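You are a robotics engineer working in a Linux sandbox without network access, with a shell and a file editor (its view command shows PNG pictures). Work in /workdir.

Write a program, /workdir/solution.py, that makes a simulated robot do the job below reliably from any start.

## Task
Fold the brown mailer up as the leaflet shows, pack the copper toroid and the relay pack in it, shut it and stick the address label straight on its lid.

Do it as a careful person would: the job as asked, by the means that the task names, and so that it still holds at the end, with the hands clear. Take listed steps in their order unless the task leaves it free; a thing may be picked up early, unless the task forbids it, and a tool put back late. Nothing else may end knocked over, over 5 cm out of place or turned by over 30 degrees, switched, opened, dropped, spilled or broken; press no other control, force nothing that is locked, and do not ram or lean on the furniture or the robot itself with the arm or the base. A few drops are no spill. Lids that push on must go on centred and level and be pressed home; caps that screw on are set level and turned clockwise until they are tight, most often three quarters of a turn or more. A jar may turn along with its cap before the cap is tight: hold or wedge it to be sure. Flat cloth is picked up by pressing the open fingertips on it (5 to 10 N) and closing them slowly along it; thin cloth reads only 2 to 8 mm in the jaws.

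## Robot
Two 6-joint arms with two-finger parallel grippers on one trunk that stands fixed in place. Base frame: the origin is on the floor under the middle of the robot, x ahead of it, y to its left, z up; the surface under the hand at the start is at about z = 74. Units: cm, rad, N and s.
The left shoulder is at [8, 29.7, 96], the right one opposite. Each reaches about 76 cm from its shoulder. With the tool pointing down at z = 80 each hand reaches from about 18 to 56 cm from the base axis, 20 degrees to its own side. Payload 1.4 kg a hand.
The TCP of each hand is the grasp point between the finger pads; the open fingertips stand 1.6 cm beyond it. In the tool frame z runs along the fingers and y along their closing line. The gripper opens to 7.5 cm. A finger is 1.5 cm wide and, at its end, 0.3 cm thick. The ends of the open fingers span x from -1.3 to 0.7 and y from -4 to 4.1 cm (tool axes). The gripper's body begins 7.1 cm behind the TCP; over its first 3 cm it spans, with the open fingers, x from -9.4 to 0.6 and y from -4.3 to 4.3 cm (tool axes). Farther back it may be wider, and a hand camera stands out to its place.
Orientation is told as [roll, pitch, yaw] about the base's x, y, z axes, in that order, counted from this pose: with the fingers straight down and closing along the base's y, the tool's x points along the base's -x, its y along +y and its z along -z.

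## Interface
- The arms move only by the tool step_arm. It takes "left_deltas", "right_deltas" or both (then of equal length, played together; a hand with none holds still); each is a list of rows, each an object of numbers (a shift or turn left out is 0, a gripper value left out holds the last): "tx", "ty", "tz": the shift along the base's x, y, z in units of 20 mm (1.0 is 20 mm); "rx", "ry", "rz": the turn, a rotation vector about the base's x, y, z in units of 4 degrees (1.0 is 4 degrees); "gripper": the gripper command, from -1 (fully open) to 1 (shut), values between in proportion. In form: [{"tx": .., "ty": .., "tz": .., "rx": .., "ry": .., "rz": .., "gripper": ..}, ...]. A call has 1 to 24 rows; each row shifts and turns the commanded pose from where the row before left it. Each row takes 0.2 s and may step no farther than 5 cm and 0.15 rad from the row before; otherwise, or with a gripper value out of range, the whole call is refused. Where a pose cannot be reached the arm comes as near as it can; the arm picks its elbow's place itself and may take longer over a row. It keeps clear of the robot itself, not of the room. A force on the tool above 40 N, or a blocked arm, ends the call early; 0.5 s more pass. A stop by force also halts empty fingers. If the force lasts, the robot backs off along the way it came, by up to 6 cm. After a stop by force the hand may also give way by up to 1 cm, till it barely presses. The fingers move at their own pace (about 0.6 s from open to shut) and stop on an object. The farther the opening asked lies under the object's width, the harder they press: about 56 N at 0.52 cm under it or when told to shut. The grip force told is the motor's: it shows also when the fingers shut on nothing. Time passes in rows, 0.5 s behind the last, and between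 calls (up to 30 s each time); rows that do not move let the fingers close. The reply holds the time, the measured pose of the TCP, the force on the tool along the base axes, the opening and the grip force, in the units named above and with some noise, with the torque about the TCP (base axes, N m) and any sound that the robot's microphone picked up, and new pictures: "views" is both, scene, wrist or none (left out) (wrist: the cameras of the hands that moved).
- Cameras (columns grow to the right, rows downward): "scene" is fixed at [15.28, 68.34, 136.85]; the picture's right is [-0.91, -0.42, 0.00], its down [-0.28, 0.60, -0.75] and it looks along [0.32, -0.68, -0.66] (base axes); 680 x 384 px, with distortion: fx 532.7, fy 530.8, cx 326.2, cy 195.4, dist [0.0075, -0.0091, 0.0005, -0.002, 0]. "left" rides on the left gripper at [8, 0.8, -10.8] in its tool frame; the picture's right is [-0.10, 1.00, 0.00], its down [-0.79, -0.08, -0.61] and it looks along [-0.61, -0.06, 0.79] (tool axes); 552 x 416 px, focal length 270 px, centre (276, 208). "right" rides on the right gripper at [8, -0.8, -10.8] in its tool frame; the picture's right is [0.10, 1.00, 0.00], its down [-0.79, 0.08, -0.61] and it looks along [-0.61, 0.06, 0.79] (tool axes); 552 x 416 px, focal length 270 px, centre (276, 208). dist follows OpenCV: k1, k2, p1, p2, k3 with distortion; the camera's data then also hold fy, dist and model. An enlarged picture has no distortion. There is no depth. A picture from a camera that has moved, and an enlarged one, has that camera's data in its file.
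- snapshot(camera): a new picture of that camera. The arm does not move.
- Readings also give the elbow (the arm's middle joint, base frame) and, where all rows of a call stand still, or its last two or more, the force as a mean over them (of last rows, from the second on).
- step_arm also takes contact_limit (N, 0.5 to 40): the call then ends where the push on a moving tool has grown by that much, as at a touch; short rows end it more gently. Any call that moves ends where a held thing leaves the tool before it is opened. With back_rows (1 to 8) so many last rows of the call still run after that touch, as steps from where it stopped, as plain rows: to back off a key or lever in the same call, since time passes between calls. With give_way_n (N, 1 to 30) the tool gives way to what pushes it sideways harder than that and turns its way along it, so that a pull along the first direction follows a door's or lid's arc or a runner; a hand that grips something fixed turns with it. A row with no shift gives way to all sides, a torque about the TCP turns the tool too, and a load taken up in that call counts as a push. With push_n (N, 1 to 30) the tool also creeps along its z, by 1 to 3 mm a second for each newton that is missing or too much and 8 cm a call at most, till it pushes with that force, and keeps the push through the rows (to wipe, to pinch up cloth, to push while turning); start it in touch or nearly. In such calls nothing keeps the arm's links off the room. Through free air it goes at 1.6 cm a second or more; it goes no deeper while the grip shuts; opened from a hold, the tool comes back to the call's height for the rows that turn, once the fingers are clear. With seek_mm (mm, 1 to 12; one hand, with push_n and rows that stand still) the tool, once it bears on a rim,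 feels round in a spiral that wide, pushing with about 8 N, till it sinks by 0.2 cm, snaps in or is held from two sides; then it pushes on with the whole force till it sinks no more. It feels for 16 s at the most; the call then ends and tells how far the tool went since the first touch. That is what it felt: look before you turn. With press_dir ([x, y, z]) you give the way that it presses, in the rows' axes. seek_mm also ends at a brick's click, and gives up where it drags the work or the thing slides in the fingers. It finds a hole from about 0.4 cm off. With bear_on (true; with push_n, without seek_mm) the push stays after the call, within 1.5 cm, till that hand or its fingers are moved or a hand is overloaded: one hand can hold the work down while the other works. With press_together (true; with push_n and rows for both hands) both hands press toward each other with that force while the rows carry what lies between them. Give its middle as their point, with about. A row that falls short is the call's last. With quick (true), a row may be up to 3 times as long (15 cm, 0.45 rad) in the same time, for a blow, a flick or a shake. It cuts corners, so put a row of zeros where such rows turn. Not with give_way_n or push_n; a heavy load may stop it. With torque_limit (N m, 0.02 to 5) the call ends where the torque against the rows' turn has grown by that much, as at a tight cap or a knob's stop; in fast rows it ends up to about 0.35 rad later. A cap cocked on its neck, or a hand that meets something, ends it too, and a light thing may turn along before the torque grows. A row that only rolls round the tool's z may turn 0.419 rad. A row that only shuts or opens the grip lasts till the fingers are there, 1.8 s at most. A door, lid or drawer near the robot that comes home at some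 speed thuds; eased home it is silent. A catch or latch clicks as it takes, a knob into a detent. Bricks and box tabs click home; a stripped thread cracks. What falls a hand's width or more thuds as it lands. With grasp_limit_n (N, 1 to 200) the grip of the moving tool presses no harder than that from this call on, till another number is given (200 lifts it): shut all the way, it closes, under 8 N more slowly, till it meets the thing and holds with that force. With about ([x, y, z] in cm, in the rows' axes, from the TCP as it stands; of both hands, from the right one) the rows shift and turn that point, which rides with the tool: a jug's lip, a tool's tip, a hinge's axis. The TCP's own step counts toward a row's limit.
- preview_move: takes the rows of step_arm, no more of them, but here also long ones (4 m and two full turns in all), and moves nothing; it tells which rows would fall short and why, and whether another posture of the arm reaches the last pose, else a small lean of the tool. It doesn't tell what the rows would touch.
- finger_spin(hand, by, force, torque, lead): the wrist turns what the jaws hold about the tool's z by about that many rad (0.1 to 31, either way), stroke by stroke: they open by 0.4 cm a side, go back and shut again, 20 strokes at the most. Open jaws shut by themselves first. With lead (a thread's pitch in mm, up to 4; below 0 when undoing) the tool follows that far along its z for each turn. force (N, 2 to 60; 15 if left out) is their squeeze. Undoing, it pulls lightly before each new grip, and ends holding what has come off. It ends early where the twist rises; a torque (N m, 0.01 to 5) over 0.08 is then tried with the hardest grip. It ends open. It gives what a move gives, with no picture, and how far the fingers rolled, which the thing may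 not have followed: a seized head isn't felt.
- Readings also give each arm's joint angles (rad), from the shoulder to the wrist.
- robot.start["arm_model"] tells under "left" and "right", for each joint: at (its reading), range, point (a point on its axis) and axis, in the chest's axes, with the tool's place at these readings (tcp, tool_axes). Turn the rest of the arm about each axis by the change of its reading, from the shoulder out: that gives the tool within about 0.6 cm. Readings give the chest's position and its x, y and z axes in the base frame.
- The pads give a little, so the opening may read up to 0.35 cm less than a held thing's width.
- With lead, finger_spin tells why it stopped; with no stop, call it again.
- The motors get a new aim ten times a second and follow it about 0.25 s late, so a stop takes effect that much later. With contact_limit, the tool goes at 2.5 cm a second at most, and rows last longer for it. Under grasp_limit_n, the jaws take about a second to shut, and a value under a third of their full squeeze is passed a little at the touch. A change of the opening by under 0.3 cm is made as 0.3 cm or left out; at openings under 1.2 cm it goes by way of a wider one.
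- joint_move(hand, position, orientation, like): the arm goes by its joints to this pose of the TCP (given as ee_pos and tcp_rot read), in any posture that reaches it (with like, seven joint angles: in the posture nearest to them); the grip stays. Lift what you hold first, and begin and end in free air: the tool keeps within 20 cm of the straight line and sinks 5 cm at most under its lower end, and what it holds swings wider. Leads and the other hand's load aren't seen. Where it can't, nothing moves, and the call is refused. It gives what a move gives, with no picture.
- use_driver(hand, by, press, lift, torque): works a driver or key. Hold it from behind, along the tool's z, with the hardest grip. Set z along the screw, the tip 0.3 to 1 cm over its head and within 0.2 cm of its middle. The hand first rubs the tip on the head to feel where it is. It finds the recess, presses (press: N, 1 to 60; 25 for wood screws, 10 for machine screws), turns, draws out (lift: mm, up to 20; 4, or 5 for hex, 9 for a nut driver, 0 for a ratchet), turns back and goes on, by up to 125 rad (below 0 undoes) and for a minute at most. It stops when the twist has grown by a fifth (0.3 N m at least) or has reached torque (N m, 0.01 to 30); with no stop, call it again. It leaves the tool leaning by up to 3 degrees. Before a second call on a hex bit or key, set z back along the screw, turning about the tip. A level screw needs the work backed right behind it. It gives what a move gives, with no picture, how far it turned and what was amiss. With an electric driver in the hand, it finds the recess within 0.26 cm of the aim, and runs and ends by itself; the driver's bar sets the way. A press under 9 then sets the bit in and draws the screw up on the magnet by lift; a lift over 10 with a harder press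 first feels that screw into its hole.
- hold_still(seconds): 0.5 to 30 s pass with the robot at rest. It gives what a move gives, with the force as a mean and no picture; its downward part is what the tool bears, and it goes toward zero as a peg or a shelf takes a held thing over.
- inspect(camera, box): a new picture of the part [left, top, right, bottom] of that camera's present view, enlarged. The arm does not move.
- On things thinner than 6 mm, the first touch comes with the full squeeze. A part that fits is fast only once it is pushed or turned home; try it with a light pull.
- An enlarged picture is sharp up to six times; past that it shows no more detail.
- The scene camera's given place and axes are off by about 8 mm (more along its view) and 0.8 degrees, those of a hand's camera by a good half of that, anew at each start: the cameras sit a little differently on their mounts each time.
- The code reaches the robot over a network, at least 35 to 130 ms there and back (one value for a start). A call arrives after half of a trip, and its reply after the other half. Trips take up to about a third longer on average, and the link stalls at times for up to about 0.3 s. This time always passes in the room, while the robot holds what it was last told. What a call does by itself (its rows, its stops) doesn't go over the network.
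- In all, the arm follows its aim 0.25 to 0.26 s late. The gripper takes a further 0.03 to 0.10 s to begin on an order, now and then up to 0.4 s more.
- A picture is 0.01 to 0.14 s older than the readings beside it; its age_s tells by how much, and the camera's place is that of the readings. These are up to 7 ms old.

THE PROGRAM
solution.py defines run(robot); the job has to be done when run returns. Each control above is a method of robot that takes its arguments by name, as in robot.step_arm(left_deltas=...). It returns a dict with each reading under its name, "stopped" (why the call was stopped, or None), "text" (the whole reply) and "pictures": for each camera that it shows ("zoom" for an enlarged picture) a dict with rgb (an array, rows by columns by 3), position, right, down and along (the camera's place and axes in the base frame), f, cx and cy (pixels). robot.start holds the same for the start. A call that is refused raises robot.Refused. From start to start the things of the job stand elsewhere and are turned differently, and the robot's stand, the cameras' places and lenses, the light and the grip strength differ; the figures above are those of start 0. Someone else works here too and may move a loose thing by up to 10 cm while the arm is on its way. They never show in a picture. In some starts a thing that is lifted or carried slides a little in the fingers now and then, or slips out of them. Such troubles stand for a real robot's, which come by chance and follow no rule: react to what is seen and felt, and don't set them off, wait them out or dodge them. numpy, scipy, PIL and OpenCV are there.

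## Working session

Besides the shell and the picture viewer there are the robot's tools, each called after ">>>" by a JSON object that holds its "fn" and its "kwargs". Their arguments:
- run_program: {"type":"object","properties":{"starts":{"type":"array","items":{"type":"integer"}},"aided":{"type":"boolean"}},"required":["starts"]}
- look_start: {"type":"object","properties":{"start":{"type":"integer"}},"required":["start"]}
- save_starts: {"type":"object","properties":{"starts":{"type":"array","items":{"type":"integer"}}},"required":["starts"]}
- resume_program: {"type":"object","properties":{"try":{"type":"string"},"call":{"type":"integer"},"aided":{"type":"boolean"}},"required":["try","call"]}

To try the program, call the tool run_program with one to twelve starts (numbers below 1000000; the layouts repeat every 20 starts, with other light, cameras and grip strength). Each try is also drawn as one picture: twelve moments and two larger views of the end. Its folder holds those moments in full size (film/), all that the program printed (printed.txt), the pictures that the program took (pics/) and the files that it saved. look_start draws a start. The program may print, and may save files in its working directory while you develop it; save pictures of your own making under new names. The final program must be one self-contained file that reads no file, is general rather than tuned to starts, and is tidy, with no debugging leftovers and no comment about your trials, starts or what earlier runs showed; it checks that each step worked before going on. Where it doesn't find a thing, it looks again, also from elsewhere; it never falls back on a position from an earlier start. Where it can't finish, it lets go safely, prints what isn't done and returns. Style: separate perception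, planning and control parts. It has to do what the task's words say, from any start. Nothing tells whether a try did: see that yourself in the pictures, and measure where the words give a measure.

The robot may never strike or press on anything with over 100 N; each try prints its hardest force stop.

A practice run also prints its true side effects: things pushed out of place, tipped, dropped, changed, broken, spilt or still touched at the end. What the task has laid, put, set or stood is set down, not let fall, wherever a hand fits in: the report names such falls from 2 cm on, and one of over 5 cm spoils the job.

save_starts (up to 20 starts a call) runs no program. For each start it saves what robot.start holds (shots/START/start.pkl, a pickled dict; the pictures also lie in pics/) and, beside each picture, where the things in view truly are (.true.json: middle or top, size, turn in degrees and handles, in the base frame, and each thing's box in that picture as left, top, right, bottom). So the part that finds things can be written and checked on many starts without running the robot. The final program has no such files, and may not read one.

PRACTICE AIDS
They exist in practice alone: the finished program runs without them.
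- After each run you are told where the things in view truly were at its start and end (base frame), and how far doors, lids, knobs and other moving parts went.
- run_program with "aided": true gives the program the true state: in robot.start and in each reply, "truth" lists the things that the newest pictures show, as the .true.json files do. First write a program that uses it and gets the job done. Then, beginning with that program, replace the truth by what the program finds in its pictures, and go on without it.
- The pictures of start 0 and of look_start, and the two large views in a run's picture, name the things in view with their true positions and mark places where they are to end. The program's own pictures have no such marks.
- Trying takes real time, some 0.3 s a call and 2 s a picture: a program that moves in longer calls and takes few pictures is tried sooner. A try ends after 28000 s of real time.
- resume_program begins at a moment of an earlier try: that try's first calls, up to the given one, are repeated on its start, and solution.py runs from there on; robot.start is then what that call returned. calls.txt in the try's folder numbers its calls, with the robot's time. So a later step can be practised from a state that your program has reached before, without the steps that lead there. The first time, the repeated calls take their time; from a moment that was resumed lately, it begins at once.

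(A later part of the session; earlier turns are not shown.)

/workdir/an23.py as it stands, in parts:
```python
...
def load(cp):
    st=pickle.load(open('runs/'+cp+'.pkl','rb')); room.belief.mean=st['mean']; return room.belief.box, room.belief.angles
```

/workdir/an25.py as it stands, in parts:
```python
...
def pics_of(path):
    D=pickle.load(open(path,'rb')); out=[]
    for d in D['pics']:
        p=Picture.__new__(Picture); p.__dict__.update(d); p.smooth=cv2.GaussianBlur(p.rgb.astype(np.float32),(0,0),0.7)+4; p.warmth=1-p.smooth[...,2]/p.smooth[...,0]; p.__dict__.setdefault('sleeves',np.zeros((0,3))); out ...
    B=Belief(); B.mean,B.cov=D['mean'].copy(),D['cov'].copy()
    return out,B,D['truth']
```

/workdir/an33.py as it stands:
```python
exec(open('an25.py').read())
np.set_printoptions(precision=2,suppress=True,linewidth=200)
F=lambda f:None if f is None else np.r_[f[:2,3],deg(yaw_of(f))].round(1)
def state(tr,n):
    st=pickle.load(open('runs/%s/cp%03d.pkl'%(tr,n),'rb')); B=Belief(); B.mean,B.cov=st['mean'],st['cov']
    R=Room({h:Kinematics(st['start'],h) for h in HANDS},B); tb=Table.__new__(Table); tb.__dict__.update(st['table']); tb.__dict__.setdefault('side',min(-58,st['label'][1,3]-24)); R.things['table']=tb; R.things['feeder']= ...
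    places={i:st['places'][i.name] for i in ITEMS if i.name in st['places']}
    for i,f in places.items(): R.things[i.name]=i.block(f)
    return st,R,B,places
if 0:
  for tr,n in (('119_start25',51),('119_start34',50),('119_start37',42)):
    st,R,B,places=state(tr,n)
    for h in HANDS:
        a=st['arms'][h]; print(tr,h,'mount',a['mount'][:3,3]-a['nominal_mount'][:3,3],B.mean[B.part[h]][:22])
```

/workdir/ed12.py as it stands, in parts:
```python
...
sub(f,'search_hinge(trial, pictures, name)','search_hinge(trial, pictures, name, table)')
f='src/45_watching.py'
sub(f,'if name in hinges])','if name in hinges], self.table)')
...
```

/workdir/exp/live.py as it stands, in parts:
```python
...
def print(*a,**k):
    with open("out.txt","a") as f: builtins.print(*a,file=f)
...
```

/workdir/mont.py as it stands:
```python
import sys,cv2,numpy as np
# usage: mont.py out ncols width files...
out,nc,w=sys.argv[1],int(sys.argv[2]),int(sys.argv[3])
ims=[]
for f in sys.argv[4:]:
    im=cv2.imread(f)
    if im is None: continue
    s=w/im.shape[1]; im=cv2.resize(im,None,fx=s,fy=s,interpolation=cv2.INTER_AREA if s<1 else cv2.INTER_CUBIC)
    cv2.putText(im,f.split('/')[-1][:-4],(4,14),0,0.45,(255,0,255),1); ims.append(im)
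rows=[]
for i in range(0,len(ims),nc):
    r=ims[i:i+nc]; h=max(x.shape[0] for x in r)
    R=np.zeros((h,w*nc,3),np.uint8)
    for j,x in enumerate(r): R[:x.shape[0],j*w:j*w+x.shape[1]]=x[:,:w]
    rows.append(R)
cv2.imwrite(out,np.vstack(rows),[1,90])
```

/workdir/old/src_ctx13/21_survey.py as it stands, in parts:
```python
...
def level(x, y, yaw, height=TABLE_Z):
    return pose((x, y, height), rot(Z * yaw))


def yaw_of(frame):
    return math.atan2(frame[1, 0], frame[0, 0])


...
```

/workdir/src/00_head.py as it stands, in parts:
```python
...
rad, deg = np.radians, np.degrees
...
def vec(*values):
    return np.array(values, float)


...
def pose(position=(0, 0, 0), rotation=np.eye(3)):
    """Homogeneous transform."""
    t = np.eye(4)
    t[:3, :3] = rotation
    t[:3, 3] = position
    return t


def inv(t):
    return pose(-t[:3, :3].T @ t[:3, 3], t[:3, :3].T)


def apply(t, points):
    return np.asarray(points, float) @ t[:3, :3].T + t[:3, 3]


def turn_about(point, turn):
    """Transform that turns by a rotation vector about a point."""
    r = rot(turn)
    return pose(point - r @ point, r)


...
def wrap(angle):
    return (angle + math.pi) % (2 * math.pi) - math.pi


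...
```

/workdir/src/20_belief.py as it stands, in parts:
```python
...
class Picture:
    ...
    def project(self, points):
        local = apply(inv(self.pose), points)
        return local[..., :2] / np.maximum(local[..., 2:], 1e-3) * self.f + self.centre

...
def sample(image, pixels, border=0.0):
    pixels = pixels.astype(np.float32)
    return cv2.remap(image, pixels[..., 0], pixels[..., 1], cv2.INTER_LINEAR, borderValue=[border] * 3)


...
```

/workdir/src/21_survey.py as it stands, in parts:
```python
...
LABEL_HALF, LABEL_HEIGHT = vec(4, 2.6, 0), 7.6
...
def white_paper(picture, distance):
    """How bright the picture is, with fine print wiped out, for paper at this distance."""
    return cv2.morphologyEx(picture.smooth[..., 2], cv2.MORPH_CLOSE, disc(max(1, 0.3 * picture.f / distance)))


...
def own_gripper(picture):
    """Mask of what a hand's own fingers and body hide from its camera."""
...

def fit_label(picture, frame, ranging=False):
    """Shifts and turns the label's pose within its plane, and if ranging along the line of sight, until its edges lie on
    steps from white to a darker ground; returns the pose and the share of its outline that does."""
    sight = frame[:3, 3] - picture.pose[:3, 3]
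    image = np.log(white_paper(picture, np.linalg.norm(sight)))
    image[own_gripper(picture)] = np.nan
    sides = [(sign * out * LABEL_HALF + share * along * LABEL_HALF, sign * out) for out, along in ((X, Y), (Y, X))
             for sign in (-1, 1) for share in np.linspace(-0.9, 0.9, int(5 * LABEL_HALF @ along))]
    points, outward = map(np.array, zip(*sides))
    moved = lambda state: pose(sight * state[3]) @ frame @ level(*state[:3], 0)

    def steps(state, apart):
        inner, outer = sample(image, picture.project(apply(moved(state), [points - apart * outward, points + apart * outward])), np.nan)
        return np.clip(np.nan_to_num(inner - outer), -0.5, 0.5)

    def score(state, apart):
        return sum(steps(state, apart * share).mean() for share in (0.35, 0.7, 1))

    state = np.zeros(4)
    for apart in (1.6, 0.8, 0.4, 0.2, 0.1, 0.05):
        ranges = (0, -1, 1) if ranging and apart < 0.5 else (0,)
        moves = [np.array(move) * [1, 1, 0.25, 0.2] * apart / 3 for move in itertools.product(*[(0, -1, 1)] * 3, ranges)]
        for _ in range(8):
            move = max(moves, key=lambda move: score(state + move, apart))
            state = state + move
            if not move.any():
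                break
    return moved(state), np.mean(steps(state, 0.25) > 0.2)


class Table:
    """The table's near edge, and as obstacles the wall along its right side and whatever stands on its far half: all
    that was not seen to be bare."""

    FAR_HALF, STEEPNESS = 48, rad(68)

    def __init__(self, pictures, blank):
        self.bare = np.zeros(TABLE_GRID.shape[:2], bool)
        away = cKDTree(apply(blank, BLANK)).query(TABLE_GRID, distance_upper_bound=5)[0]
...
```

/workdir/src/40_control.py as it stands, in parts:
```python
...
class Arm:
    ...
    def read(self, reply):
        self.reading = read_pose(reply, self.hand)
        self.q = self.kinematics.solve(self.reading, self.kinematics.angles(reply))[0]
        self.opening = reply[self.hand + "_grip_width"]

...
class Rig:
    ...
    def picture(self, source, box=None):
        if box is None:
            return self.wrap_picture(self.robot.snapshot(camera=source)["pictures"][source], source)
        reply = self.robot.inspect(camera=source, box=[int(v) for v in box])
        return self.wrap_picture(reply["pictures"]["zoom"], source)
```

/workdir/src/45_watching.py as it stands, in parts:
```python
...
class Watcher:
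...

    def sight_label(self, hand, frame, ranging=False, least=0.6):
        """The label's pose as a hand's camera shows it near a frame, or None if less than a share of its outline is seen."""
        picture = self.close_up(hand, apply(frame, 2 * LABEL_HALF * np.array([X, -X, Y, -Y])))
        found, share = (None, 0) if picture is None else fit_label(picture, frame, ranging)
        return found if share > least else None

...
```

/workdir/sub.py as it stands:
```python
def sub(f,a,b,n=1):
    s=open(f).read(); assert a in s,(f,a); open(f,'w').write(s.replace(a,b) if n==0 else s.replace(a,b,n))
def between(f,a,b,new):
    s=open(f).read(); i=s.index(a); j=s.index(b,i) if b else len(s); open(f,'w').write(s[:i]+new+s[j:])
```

```bash
cd /workdir; for s in 121 62 123 125 127 49 131 72 134 76 137 79; do echo == $s $(grep -o "side [-0-9.]*" runs/138_start$s/out.txt); sed -n '/^PEEL/,$p' runs/138_start$s/out.txt | grep -v "^  look\|^   \[\|^    \|File\|astride" | sed -e 's/ F \[.*//' -e 's/^\(RESULT[^{]*\).*foot_top_z/\1/' | awk 'NR<=6||/LAY|hover|laid|left|on\[|RESULT|Trouble|no l/' | cut -c1-150 | grep -v "label right"; done
```

```text
== 121 side -69.5
PEEL pitch 25 slant 0 cam -1.0 [15, -15, 21, -21, 27, -27]
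  pinched[50] tip [-0.   -1.5   0.21] w 0.00 f [ 4.  4. -1.] m 0.05 L [36.9, -48.6, 81.9] -89.0 0 [81.5, 82.3]
  twisted[52] tip [-0.1  -1.46  0.36] w 0.00 f [-4. -0.  3.] m -0.19 L [36.8, -48.5, 82.1] -91.0 22 [80.7, 83.6]
  tested[54] tip [ 0.19 -1.69  1.87] w 0.00 f [ 4. -1. -4.] m 0.18 L [36.6, -49.0, 82.8] -92.0 27 [81.5, 84.0]
  lifted[56] tip [ 22.46 -31.34  15.21] w 0.00 f [ 2.  4. -4.] m 0.02 L [35.3, -48.6, 88.3] -91.0 28 [87.0, 89.6]
LAY pitch 45.0 [ 36.1  -9.6 -40. ]
  label left [ 37.34  -9.19  76.61 -43.37] [37.2, -9.3, 77.1] -44.0 47
  hovering[62] tip [ 0.16 -0.26  4.43] w 0.00 f [ 2. -0.  3.] m -0.05 L [37.2, -9.3, 77.0] -44.0 47 [74.9, 79.2] F None None None [ 0.6  0.7 -0.4 -4.3
  laid[66] tip [-0.32 -1.03  1.  ] w 0.00 f [-3. -0.  5.] m 0.02 L [36.5, -9.0, 75.0] -38.0 4 [74.3, 75.7] F None None None
<run_path>.Trouble: a move fell short
== 62 side -63.0
PEEL pitch 65 slant 0 cam -1.0 [15, -15, 21, -21, 27, -27]
  pinched[52] tip [-0.13 -1.17  0.65] w 0.00 f [-1.  1. -0.] m -0.03 L [26.8, -36.8, 82.3] -93.0 0 [81.5, 83.2]
  twisted[54] tip [-0.13 -1.23  0.64] w 0.03 f [-8.  0. -1.] m -0.40 L [26.8, -36.8, 82.3] -93.0 0 [81.5, 83.1]
  tested[56] tip [ 0.35 -1.77  1.2 ] w 0.00 f [  6.   8. -11.] m -0.09 L [26.3, -37.2, 82.3] -91.0 0 [81.5, 83.2]
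  twisted[59] tip [ 0.26 -1.65  0.82] w 0.00 f [ 4. -2.  7.] m 0.18 L [26.3, -37.2, 82.3] -91.0 0 [81.5, 83.2]
LAY pitch 35.0 [ 46.5   7.4 -70. ]
  label left None [26.3, -37.4, 81.5] -91.0 0
no label
== 123 side -68.0
PEEL pitch 25 slant 0 cam 1.0 [15, -15, 21, -21, 27, -27]
  pinched[53] tip [ 0.01 -1.54  0.3 ] w 0.00 f [ 1.  3. -0.] m 0.13 L [42.9, -42.1, 81.9] -123.0 0 [81.5, 82.3]
  twisted[55] tip [-0.25 -1.46  0.48] w 0.00 f [-3.  3. -6.] m -0.18 L [43.1, -41.9, 82.2] -125.0 16 [81.1, 83.2]
  tested[57] tip [ 0.3  -1.53  1.97] w 0.00 f [ 2. -1. -6.] m 0.15 L [42.6, -42.4, 83.1] -126.0 15 [82.1, 84.0]
  lifted[59] tip [32.79 -6.96 14.56] w 0.00 f [ 2.  2. -4.] m 0.03 L [41.1, -41.4, 88.1] -126.0 23 [87.0, 89.2]
LAY pitch 35.0 [ 48.1  -6.6 -90. ]
  label left [ 48.94  -6.57  76.8  -92.92] [48.3, -7.8, 77.1] -94.0 34
  hovering[66] tip [-0.27 -0.89  3.77] w 0.00 f [ 3. -3.  4.] m 0.13 L [48.3, -7.8, 77.1] -94.0 34 [75.6, 78.6] F None None None [ 0.3  0.4  0.1 -3.6]
  laid[70] tip [-0.08 -1.58  0.61] w 0.00 f [ 4. -3.  4.] m -0.01 L [47.8, -7.8, 74.9] -91.0 1 [74.4, 75.5] F None None None
  left[77] tip [ 0.07 -6.85  4.61] w 0.96 f [-3.  4. -4.] m 0.07 L [47.7, -7.7, 74.4] -91.0 0 [74.3, 74.5] F None None None
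  on[81] tip [-5.99  0.06 10.83] w 0.00 f [ 4. 10. -1.] m -0.14 L [47.7, -7.7, 74.4] -91.0 0 [74.3, 74.5] F None None None
RESULT [0.  0.1 0.7] ': [74.3, 74.5]}
== 125 side -63.0
PEEL pitch 25 slant 0 cam 1.0 [15, -15, 21, -21, 27, -27]
  pinched[49] tip [ 0.1  -1.59  0.39] w 0.00 f [-1.  3. -1.] m -0.00 L [47.5, -33.1, 81.9] -98.0 0 [81.5, 82.3]
  twisted[51] tip [-0.23 -1.56  0.51] w 0.00 f [-2.  2.  0.] m -0.12 L [47.5, -32.9, 82.2] -99.0 18 [81.0, 83.3]
  tested[53] tip [ 0.27 -1.53  2.03] w 0.00 f [ 1. -2. -6.] m 0.13 L [47.4, -33.5, 82.8] -101.0 28 [81.5, 84.1]
  lifted[55] tip [ 40.9  -13.82  14.95] w 0.00 f [ 0.  5. -2.] m -0.00 L [45.7, -33.2, 88.0] -101.0 31 [86.6, 89.4]
LAY pitch 35.0 [ 57.7   7.2 -90. ]
  label left [ 58.46   6.53  75.51 -92.72] [57.7, 8.3, 76.5] -92.0 39
  hovering[62] tip [-0.19 -1.16  3.59] w 0.00 f [ 9. -8.  3.] m 0.08 L [57.7, 8.3, 76.5] -92.0 39 [74.8, 78.3] F None None None [ 0.8  1.2 -0.7 -3.6]
  laid[69] tip [-1.06 -1.87  1.34] w 0.00 f [ 8. -6.  4.] m -0.07 L [57.3, 9.3, 75.1] -88.0 12 [74.3, 75.9] F None None None
  left[75] tip [-0.56 -7.31  4.64] w 0.90 f [-6.  6. -4.] m 0.07 L [57.2, 9.4, 74.7] -89.0 11 [74.3, 75.0] F None None None
  on[79] tip [-6.05 -1.4  11.04] w 0.00 f [ 0. -0. -5.] m -0.08 L [57.1, 9.4, 74.3] -89.0 0 [74.3, 74.4] F None None None
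RESULT [-1.5 -0.2  0.8] ': [74.3, 74.4]}
== 127 side -68.5
PEEL pitch 25 slant 0 cam 1.0 [15, -15, 21, -21, 27, -27]
  pinched[52] tip [ 0.15 -1.69  0.27] w 0.00 f [ 1.  4. -0.] m 0.11 L [40.9, -35.9, 81.9] -113.0 0 [81.5, 82.3]
  twisted[54] tip [ 0.07 -1.75  0.13] w 0.14 f [-2.  4. -7.] m -1.24 L [40.9, -35.9, 81.9] -113.0 0 [81.5, 82.3]
  tested[56] tip [ 0.1  -1.75  0.37] w 0.00 f [  5.   7. -11.] m 0.39 L [40.9, -35.9, 82.0] -113.0 0 [81.5, 82.4]
  twisted[59] tip [ 0.09 -1.71  0.3 ] w 0.00 f [ 4. -1.  5.] m 0.17 L [40.8, -35.7, 82.1] -109.0 34 [80.0, 84.2]
LAY pitch 45.0 [ 38.2 -14.1 -90. ]
  label left [ 39.11 -13.26  77.37 -85.77] [37.9, -14.4, 77.3] -89.0 47
  hovering[68] tip [-0.24 -0.46  4.5 ] w 0.00 f [-2.  1.  4.] m -0.05 L [37.9, -14.5, 77.2] -89.0 47 [75.1, 79.4] F None None None [-0.5  0.3  0.1  5.
  laid[74] tip [ 0.4  -1.42  0.84] w 0.00 f [ 2. -0.  5.] m -0.04 L [37.4, -15.3, 75.0] -95.0 2 [74.3, 75.6] F None None None
<run_path>.Trouble: a move fell short
== 49 side -63.5
PEEL pitch 35 slant 0 cam -1.0 [15, -15, 21, -21, 27, -27]
  pinched[64] tip [-0.23 -1.62  0.36] w 0.02 f [-0.  6. -3.] m 0.01 L [42.4, -36.0, 82.1] -95.0 0 [81.5, 82.6]
  twisted[66] tip [-0.16 -1.66  0.33] w 0.14 f [-5. -4.  6.] m -1.00 L [42.4, -36.0, 82.0] -95.0 0 [81.5, 82.5]
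  tested[68] tip [-0.05 -2.2   0.57] w 0.02 f [  3.  12. -13.] m 0.20 L [41.8, -35.9, 82.1] -96.0 0 [81.5, 82.7]
  twisted[71] tip [-0.2  -2.11  0.25] w 0.15 f [ 5. -4.  1.] m 0.95 L [41.8, -35.9, 82.1] -96.0 0 [81.5, 82.6]
LAY pitch 35.0 [ 40.4  -3.3 -70. ]
  label left [ 41.24  -3.14  77.99 -79.55] [41.9, -3.6, 77.0] -79.0 32
  hovering[96] tip [ 0.04 -0.8   3.9 ] w 0.02 f [ 3. -3.  4.] m 0.02 L [41.9, -3.6, 77.0] -79.0 32 [75.2, 78.7] F None None None [  0.1  -0.2   0.9 -1
  laid[100] tip [ 0.23 -1.34  1.13] w 0.02 f [-0. -3.  4.] m 0.02 L [41.6, -3.3, 75.2] -67.0 17 [74.3, 76.2] F None None None
  left[106] tip [ 1.14 -6.55  4.52] w 1.00 f [-1.  2. -7.] m 0.01 L [41.5, -3.4, 74.6] -69.0 8 [74.3, 75.0] F None None None
  on[111] tip [-4.39  0.01 11.97] w 0.00 f [ 6.  6. -1.] m -0.11 L [41.5, -3.4, 74.3] -69.0 0 [74.3, 74.4]
RESULT [ 0.8  0.3 -0.3] ': [74.3, 74.4]}
== 131 side -64.0
PEEL pitch 25 slant -22 cam -1.0 [15, 21, 27]
CRASH Traceback (most recent call last):
<run_path>.Trouble: the label is not where it was

== 72 side -78.0
PEEL pitch 45 slant 0 cam -1.0 [15, -15, 21, 27]
  pinched[53] tip [-0.11 -1.36  0.38] w 0.00 f [ 3.  9. -1.] m 0.17 L [32.5, -43.5, 82.2] -109.0 0 [81.5, 82.8]
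  twisted[55] tip [-0.14 -1.39  0.62] w 0.00 f [-3. -1. -1.] m -0.19 L [32.4, -43.6, 82.3] -114.0 12 [81.3, 83.3]
  tested[57] tip [ 0.22 -1.5   2.11] w 0.00 f [ 4.  3. -2.] m 0.02 L [32.1, -44.0, 83.1] -114.0 31 [81.5, 84.6]
  lifted[59] tip [ 15.13 -30.79  15.14] w 0.00 f [ 0.  2. -4.] m -0.01 L [30.5, -42.7, 88.2] -113.0 38 [86.3, 90.1]
LAY pitch 35.0 [ 37.7  -8.4 -40. ]
  label left [ 37.3   -7.37  78.7  -45.21] [38.8, -8.6, 77.3] -46.0 28
  hovering[65] tip [-0.11 -0.88  3.83] w 0.00 f [3. 1. 2.] m -0.08 L [38.8, -8.6, 77.3] -46.0 28 [75.8, 78.8] F None None None [-0.9 -0.8  1.4 -6.7]
  laid[72] tip [ 1.12 -1.24  0.68] w 0.00 f [-3. -1.  5.] m 0.09 L [39.5, -9.3, 75.0] -39.0 7 [74.3, 75.7] F None None None
  left[78] tip [ 1.68 -6.43  4.68] w 0.94 f [ 1.  4. -4.] m -0.10 L [39.5, -9.4, 74.4] -40.0 3 [74.3, 74.6] F None None None
  on[82] tip [-3.96  0.19 12.2 ] w 0.00 f [ 5. -0. -2.] m -0.03 L [39.5, -9.4, 74.4] -40.0 0 [74.3, 74.5]
RESULT [1.5 0.2 0.3] ': [74.3, 74.5]}
== 134 side -58.0
PEEL pitch 25 slant 0 cam 1.0 [15, -15, 21, -21, 27, -27]
  pinched[53] tip [-0.02 -1.59  0.37] w 0.02 f [-2.  5. -1.] m -0.01 L [57.9, -29.1, 81.9] -109.0 0 [81.5, 82.3]
  twisted[55] tip [-0.64 -1.6   0.62] w 0.02 f [-4.  3. -5.] m -0.12 L [58.1, -28.5, 82.6] -111.0 15 [81.5, 83.6]
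  tested[57] tip [ 0.17 -1.44  2.  ] w 0.02 f [ 3. -2. -0.] m 0.19 L [57.9, -29.4, 83.0] -112.0 19 [81.9, 84.0]
  lifted[59] tip [32.02  2.19 14.97] w 0.02 f [-1.  6. -3.] m 0.04 L [56.4, -28.7, 88.4] -111.0 20 [87.4, 89.5]
LAY pitch 35.0 [ 52.4   3.7 -90. ]
  label left [ 53.12   4.68  77.52 -92.54] [53.3, 4.0, 77.1] -93.0 32
  hovering[66] tip [-0.17 -0.92  3.85] w 0.02 f [-0. -0.  3.] m -0.04 L [53.3, 4.0, 77.1] -93.0 32 [75.6, 78.6] F None None None [-0.8 -0.   0.5 -2.9]
  laid[70] tip [ 0.93 -1.33  0.86] w 0.00 f [ 6. -5.  4.] m -0.06 L [53.1, 3.0, 75.0] -90.0 1 [74.3, 75.6] F None None None
  left[77] tip [ 1.1  -6.6   4.84] w 1.02 f [-5.  4. -3.] m 0.09 L [52.9, 3.1, 74.4] -91.0 2 [74.3, 74.5] F None None None
  on[82] tip [-5.78 -0.27 11.12] w 0.00 f [ 1.  6. -1.] m -0.04 L [52.9, 3.1, 74.3] -91.0 0 [74.3, 74.4] F None None None
RESULT [ 0.9  0.3 -0.7] ': [74.3, 74.4]}
== 76 side -69.0
PEEL pitch 55 slant 0 cam -1.0 [15, -15, -21]
  pinched[56] tip [-0.02 -1.25  0.4 ] w 0.02 f [-1.  4. -1.] m 0.07 L [26.5, -45.4, 82.3] -69.0 0 [81.5, 83.0]
  twisted[58] tip [-0.06 -1.36  0.52] w 0.06 f [-10.   3.   2.] m -0.71 L [26.5, -45.5, 82.2] -68.0 0 [81.5, 83.0]
  tested[60] tip [ 0.29 -1.43  2.1 ] w 0.02 f [ 4.  1. -0.] m -0.04 L [26.5, -45.7, 83.6] -70.0 14 [82.1, 85.1]
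  lifted[62] tip [ 25.9  -34.65  15.18] w 0.02 f [ 1.  1. -4.] m 0.01 L [25.0, -46.3, 88.9] -70.0 13 [87.4, 90.3]
LAY pitch 35.0 [ 38.1  -5.6 -55. ]
  label left None [38.3, -5.5, 78.4] -60.0 8
no label
== 137 side -63.0
PEEL pitch 25 slant -22 cam 1.0 [15, -15, 21, -21, 27]
  pinched[52] tip [ 0.06 -1.6   0.27] w 0.03 f [-1.  4.  0.] m -0.10 L [38.1, -37.3, 81.9] -107.0 0 [81.5, 82.3]
  twisted[54] tip [-0.15 -1.74  0.29] w 0.03 f [-2.  2. -4.] m -0.07 L [37.9, -37.1, 82.2] -108.0 24 [80.6, 83.7]
  tested[56] tip [ 0.17 -1.58  1.92] w 0.03 f [ 2. -2.  4.] m 0.09 L [38.0, -37.5, 83.4] -109.0 7 [82.9, 84.0]
  lifted[58] tip [  9.78 -39.37  15.14] w 0.03 f [ 2. -3. -3.] m 0.06 L [36.3, -37.0, 88.9] -109.0 1 [88.4, 89.4]
LAY pitch 45.0 [ 52.   0. -40.]
  label left [ 54.27   0.61  74.43 -42.3 ] [53.0, 1.0, 77.3] -41.0 38
  hovering[65] tip [-0.17 -0.23  4.4 ] w 0.03 f [ 1. -1.  3.] m 0.07 L [53.0, 1.0, 77.3] -41.0 39 [75.5, 79.1] F None None None [ 1.6  2.8 -1.4 -3.8]
  laid[72] tip [-1.59 -2.02  1.17] w 0.03 f [-0. -6.  6.] m 0.08 L [50.9, 0.9, 75.2] -38.0 2 [74.5, 75.9] F None None None
  left[77] tip [-1.39 -7.13  4.75] w 1.05 f [-0.  5. -4.] m 0.02 L [50.8, 1.1, 74.4] -38.0 0 [74.3, 74.5] F None None None
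  on[81] tip [-4.4  -0.07 11.77] w 0.00 f [ 2.  2. -3.] m -0.02 L [50.8, 1.1, 74.4] -38.0 0 [74.3, 74.5]
RESULT [-1.8 -0.2  2.5] ': [74.3, 74.5]}
== 79 side -63.0
PEEL pitch 55 slant 0 cam -1.0 [-15, -21, -27]
  pinched[63] tip [-0.1  -1.07  0.4 ] w 0.02 f [-2.  2. -6.] m -0.14 L [34.3, -40.0, 82.3] -53.0 0 [81.5, 83.0]
  twisted[65] tip [ 0.06 -1.39  0.39] w 0.02 f [ 6. -1. -2.] m 0.18 L [34.1, -40.2, 82.6] -50.0 7 [81.5, 83.7]
  tested[67] tip [ 0.02 -1.15  2.21] w 0.02 f [-6.  2.  0.] m -0.03 L [34.1, -39.9, 83.7] -47.0 15 [82.4, 85.1]
  lifted[69] tip [ 20.34 -43.29  15.31] w 0.02 f [ 0.  1. -4.] m 0.04 L [32.7, -40.8, 89.0] -48.0 18 [87.5, 90.5]
LAY pitch 35.0 [ 42.7   4.3 -40. ]
  label left [ 44.63   4.18  76.51 -33.71] [44.4, 4.8, 78.0] -34.0 7
  hovering[76] tip [ 0.08 -0.87  3.65] w 0.02 f [ 1. -1.  2.] m -0.04 L [44.4, 4.8, 78.0] -34.0 7 [77.1, 78.8] F None None None [1.5 0.8 0.1 8.4]
  laid[83] tip [-1.73 -1.61  0.77] w 0.02 f [-0. -3.  5.] m -0.00 L [42.6, 5.3, 75.1] -42.0 7 [74.3, 75.9] F None None None
  left[89] tip [-2.81 -6.79  4.5 ] w 0.97 f [-1.  3. -5.] m -0.04 L [42.6, 5.2, 74.7] -40.0 10 [74.3, 75.1] F None None None
  on[93] tip [-4.26  0.41 11.78] w 0.00 f [ 6.  3. -1.] m 0.04 L [42.6, 5.2, 74.3] -40.0 0 [74.3, 74.4]
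RESULT [-1.3 -0.3 -0.4] ': [74.3, 74.4]}
```

```bash
cd /workdir && for s in 49 62; do grep "twisted\|tested" runs/138_start$s/out.txt | sed -e 's/ F \[/ F[/' | cut -c1-150; echo; done; for s in 121 127; do grep -A1 "^   \[" runs/138_start$s/out.txt | grep "^   \["| tail -2; grep "line.* in \(lay\|take\|travel\)" runs/138_start$s/out.txt; tail -3 runs/138_start$s/log.txt | cut -c1-200; done; grep "label right" runs/138_start131/out.txt; python3 mont.py v/a.jpg 4 400 $(ls runs/138_start131/s*label_right.jpg | tail -1) runs/138_start76/s*label_left.jpg runs/138_start137/s*label_left.jpg runs/138_start125/s*label_left.jpg runs/138_start62/z052* runs/138_start62/z054* runs/138_start49/z064* runs/138_start49/z066*
```

```text
  twisted[66] tip [-0.16 -1.66  0.33] w 0.14 f [-5. -4.  6.] m -1.00 L [42.4, -36.0, 82.0] -95.0 0 [81.5, 82.5] F[48.1, -36.5, 77.7] -95.0 0
  tested[68] tip [-0.05 -2.2   0.57] w 0.02 f [  3.  12. -13.] m 0.20 L [41.8, -35.9, 82.1] -96.0 0 [81.5, 82.7] F[47.4, -36.5, 77.7] -96.0 0
  twisted[71] tip [-0.2  -2.11  0.25] w 0.15 f [ 5. -4.  1.] m 0.95 L [41.8, -35.9, 82.1] -96.0 0 [81.5, 82.6] F[47.4, -36.5, 77.7] -96.0 0
  tested[73] tip [-0.08 -2.2   0.54] w 0.02 f [ -5.   5. -13.] m -0.22 L [41.7, -36.0, 82.1] -95.0 0 [81.5, 82.7] F[47.4, -36.5, 77.7] -95.0 0
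  twisted[76] tip [-0.22 -2.31  0.18] w 0.31 f [ -3. -12.   9.] m -1.22 L [41.7, -36.0, 82.0] -95.0 0 [81.5, 82.4] F[47.4, -36.5, 77.7] -95.0 0
  tested[78] tip [-0.27 -2.19  0.5 ] w 0.02 f [  3.  11. -14.] m 0.39 L [41.7, -35.8, 82.1] -97.0 0 [81.5, 82.7] F[47.3, -36.5, 77.7] -97.0 0
  twisted[81] tip [-0.3  -2.05  0.13] w 0.31 f [ 4. -2. -2.] m 1.05 L [41.7, -35.8, 82.1] -97.0 0 [81.5, 82.6] F[47.3, -36.5, 77.7] -97.0 0
  tested[83] tip [ 0.06 -2.29  0.47] w 0.02 f [-6. -1. -2.] m -0.40 L [41.4, -36.1, 82.1] -95.0 0 [81.5, 82.7] F[47.1, -36.6, 77.7] -95.0 0
  twisted[86] tip [-0.15 -1.36  0.81] w 0.02 f [-2. -2.  5.] m -0.10 L [42.4, -36.1, 82.5] -103.0 21 [81.5, 83.5] F[47.3, -36.5, 77.7] -97.0 0
  tested[88] tip [ 0.21 -1.6   1.8 ] w 0.02 f [ 4.  3. -4.] m 0.09 L [42.0, -36.9, 82.9] -104.0 26 [81.5, 84.3] F[47.3, -36.5, 77.7] -97.0 0

  twisted[54] tip [-0.13 -1.23  0.64] w 0.03 f [-8.  0. -1.] m -0.40 L [26.8, -36.8, 82.3] -93.0 0 [81.5, 83.1] F[32.4, -37.2, 77.7] -93.0 0
  tested[56] tip [ 0.35 -1.77  1.2 ] w 0.00 f [  6.   8. -11.] m -0.09 L [26.3, -37.2, 82.3] -91.0 0 [81.5, 83.2] F[32.0, -37.4, 77.7] -91.0 0
  twisted[59] tip [ 0.26 -1.65  0.82] w 0.00 f [ 4. -2.  7.] m 0.18 L [26.3, -37.2, 82.3] -91.0 0 [81.5, 83.2] F[32.0, -37.4, 77.7] -91.0 0
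  tested[61] tip [ 0.46 -1.73  1.14] w 0.00 f [ -7.   3. -13.] m -0.27 L [26.3, -37.3, 82.3] -91.0 0 [81.5, 83.2] F[32.0, -37.4, 77.7] -91.0 0
  twisted[64] tip [ 0.48 -1.03  1.55] w 0.03 f [-1. -4.  8.] m -0.25 L [26.3, -37.3, 82.4] -91.0 0 [81.5, 83.3] F[32.0, -37.4, 77.7] -91.0 0
  tested[67] tip [ 0.16 -0.81  2.6 ] w 0.00 f [3. 0. 2.] m 0.09 L [26.3, -37.4, 81.5] -91.0 0 [81.5, 81.6] F[32.0, -37.4, 77.7] -91.0 0

   [71] right hand out of reach, approached as far as the arm can: row 19 (row 19: the arm would meet the robot's body
  File "solution.py", line 3084, in lay
69 104.7 l2 [35.56, -7.38, 78.19] w0.00 f[-7.0, 4.3, 1.1] | [34.57, -11.13, 76.05] w0.00 f[-1.3, 1.2, 4.0]
70 107.0 l8 [35.45, -6.8, 75.82] w0.00 f[-2.9, -0.6, 16.3] | [34.58, -11.15, 76.02] w0.00 f[-1.3, 1.2, 1.4]
71 111.5 r20 [35.45, -6.82, 75.81] w0.00 f[-2.1, -0.3, 16.6] | [30.32, -14.75, 76.62] w0.98 f[2.4, 4.3, -6.5]
   [78] left hand out of reach, approached as far as the arm can: row 1 (row 1: the arm would meet the other arm; shor
  File "solution.py", line 3081, in lay
76 117.8 l9 [38.7, -12.44, 78.42] w0.00 f[0.9, -1.5, 3.4] | [35.31, -16.41, 75.2] w0.00 f[0.2, -1.5, 4.2]
77 118.8 l2 [38.42, -12.19, 77.96] w0.00 f[-3.2, 0.7, 3.1] | [35.32, -16.42, 75.22] w0.00 f[-0.3, -0.9, 3.6]
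78 119.6 l2 [38.49, -12.21, 78.11] w0.00 f[-2.8, 0.2, -1.8] | [35.31, -16.42, 75.21] w0.00 f[0.8, -1.5, 4.0]
  label right [ 41.81 -40.65  81.6  -58.45] [43.9, -39.9, 81.6] -58.0 0
  label right [ 40.12 -40.53  82.74 -58.68] [43.9, -39.9, 81.6] -58.0 0
```

View /workdir/v/a.jpg

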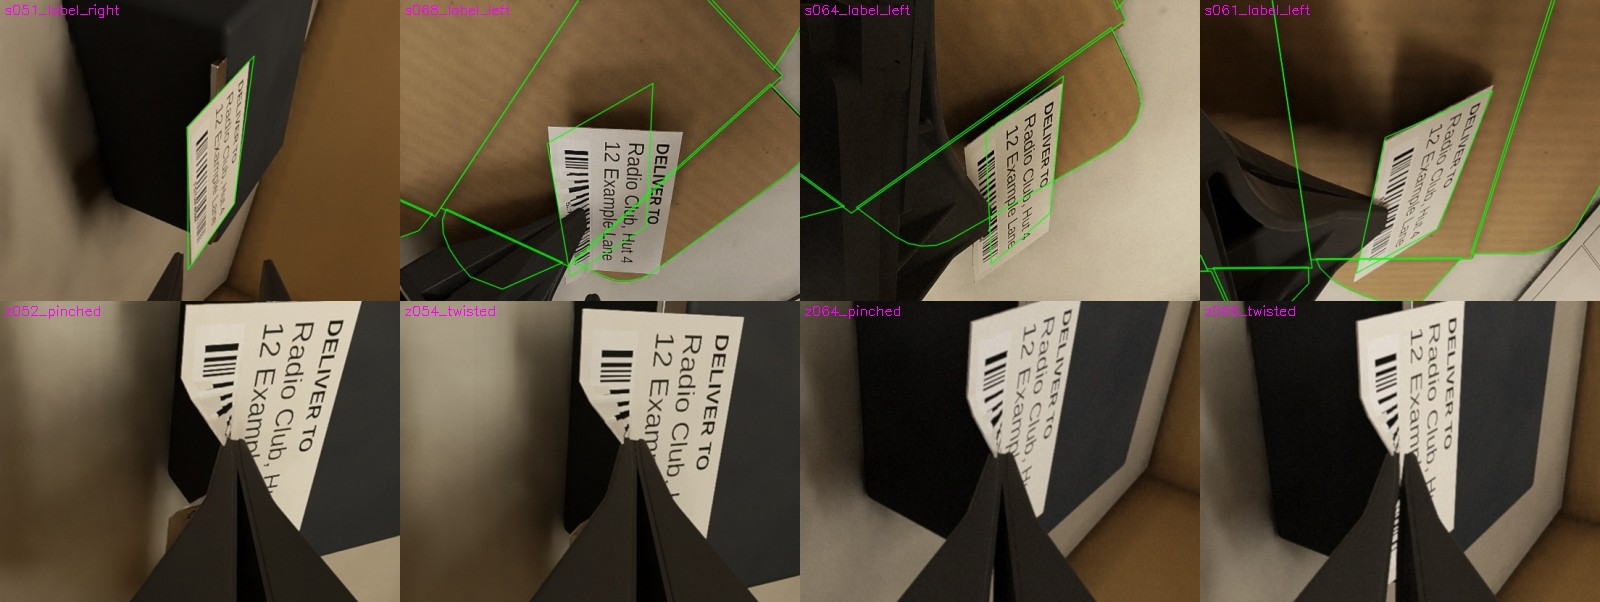

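```bash
cd /workdir && python3 - <<'E'
from sub import *
between('src/21_survey.py','def fit_label','class Table','''def fit_label(picture, frame, freedom=None):
    """Shifts and turns the label's pose within its plane until its edges lie on steps from white to a darker ground; returns
    the pose and the share of its outline that does. It is also free in its "range" from the camera, or in its "pitch"."""
    sight = frame[:3, 3] - picture.pose[:3, 3]
    image = np.log(white_paper(picture, np.linalg.norm(sight)))
    image[own_gripper(picture)] = np.nan
    sides = [(sign * out * LABEL_HALF + share * along * LABEL_HALF, sign * out) for out, along in ((X, Y), (Y, X))
             for sign in (-1, 1) for share in np.linspace(-0.9, 0.9, int(5 * LABEL_HALF @ along))]
    points, outward = map(np.array, zip(*sides))

    def moved(state):
        flat = frame @ level(*state[:3], 0)
        return flat @ turn_about(np.zeros(3), 2.5 * state[3] * X) if freedom == "pitch" else pose(sight * state[3]) @ flat

    def steps(state, apart):
        inner, outer = sample(image, picture.project(apply(moved(state), [points - apart * outward, points + apart * outward])), np.nan)
        return np.clip(np.nan_to_num(inner - outer), -0.5, 0.5)

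    def score(state, apart):
        return sum(steps(state, apart * share).mean() for share in (0.35, 0.7, 1))

    def climbed(state):
        for apart in (1.6, 0.8, 0.4, 0.2, 0.1, 0.05):
            ranges = (0, -1, 1) if freedom and apart < 0.5 else (0,)
            moves = [np.array(move) * [1, 1, 0.25, 0.2] * apart / 3 for move in itertools.product(*[(0, -1, 1)] * 3, ranges)]
            for _ in range(8):
                move = max(moves, key=lambda move: score(state + move, apart))
                state = state + move
                if not move.any():
                    break
        return state

    starts = (0, 0.15, 0.3) if freedom == "pitch" else (0,)
    state = max((climbed(vec(0, 0, 0, start)) for start in starts), key=lambda state: score(state, 0.2))
    return moved(state), np.mean(steps(state, 0.25) > 0.2)


''')
sub('src/45_watching.py','def sight_label(self, hand, frame, ranging=False, least=0.6):','def sight_label(self, hand, frame, freedom=None, least=0.6):')
sub('src/45_watching.py','fit_label(picture, frame, ranging)','fit_label(picture, frame, freedom)')
E
grep -n "fit_label\|def vec\|def turn_about\|def yaw_of" -A1 src/*.py | grep -v "^--" | cut -c1-170; cat > an74.py <<'E'
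exec(open('an33.py').read())
for f in sorted(glob.glob('runs/138_start*/k*_label.pkl')):
    D=pickle.load(open(f,'rb'))
    if D['pics'][0]['source']!='left': continue
    P,B,T=pics_of(f); fr=D['frame']; t=T.get('address label'); m=T.get('brown mailer'); t0=time.time()
    r,share=fit_label(P[0],fr,'pitch'); gauge=deg(wrap(yaw_of(B.box)-rad(m['yaw']))) if m else 0
    sh=inv(fr)@r
    print(f[9:22],'share %.2f'%share,'yaw err %.1f'%(deg(yaw_of(r))-gauge-t['yaw']),'tilt %.0f/%.0f'%(deg(math.acos(r[2,2])),t['tilt']),'in-plane turn %.1f'%deg(yaw_of(sh)),'world turn %.1f'%deg(yaw_of(r)-yaw_of(fr)),sh[:3,3],'%.1fs'%(time.time()-t0))
E
python3 an74.py
```

```text
src/00_head.py:35:def vec(*values):
src/00_head.py-36-    return np.array(values, float)
src/00_head.py:69:def turn_about(point, turn):
src/00_head.py-70-    """Transform that turns by a rotation vector about a point."""
src/00_head.py:117:def yaw_of(frame):
src/00_head.py-118-    return math.atan2(frame[1, 0], frame[0, 0])
src/21_survey.py:139:def fit_label(picture, frame, freedom=None):
src/21_survey.py-140-    """Shifts and turns the label's pose within its plane until its edges lie on steps from white to a darker ground; returns
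src/45_watching.py:192:        found, share = (None, 0) if picture is None else fit_label(picture, frame, freedom)
src/45_watching.py-193-        return found if share > least else None
start121/k061 share 0.92 yaw err 0.2 tilt 47/47 in-plane turn -4.5 world turn -3.2 [ 0.03  0.27 -0.  ] 2.6s
start123/k065 share 0.83 yaw err -0.1 tilt 32/34 in-plane turn -2.9 world turn -2.4 [0.35 0.37 0.  ] 2.0s
start125/k061 share 0.91 yaw err -0.5 tilt 38/39 in-plane turn -3.6 world turn -2.9 [-0.33  0.28  0.  ] 2.0s
start127/k067 share 0.92 yaw err 0.4 tilt 47/47 in-plane turn 3.8 world turn 2.7 [-0.47  0.4   0.  ] 1.4s
start134/k065 share 0.88 yaw err 0.4 tilt 31/32 in-plane turn -2.6 world turn -2.2 [-0.17  0.32  0.  ] 1.6s
start137/k064 share 0.45 yaw err -0.9 tilt 40/38 in-plane turn -2.6 world turn -1.9 [ 0.07  0.55 -0.  ] 2.6s
start49/k095_ share 0.77 yaw err 1.0 tilt 31/32 in-plane turn -9.8 world turn -8.1 [0.93 0.47 0.  ] 2.1s
start62/k074_ share 0.24 yaw err -0.3 tilt 15/0 in-plane turn -25.5 world turn -21.4 [ 2.73  1.23 -0.  ] 2.6s
start72/k064_ share 0.82 yaw err -0.1 tilt 27/28 in-plane turn -6.2 world turn -5.1 [0.57 0.22 0.  ] 2.3s
start76/k068_ share 0.58 yaw err 2.4 tilt 10/8 in-plane turn -1.7 world turn -1.4 [0.87 0.22 0.  ] 2.4s
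start79/k075_ share 0.73 yaw err 0.7 tilt 7/7 in-plane turn 8.4 world turn 6.8 [ 0.58  0.08 -0.  ] 1.8s
```

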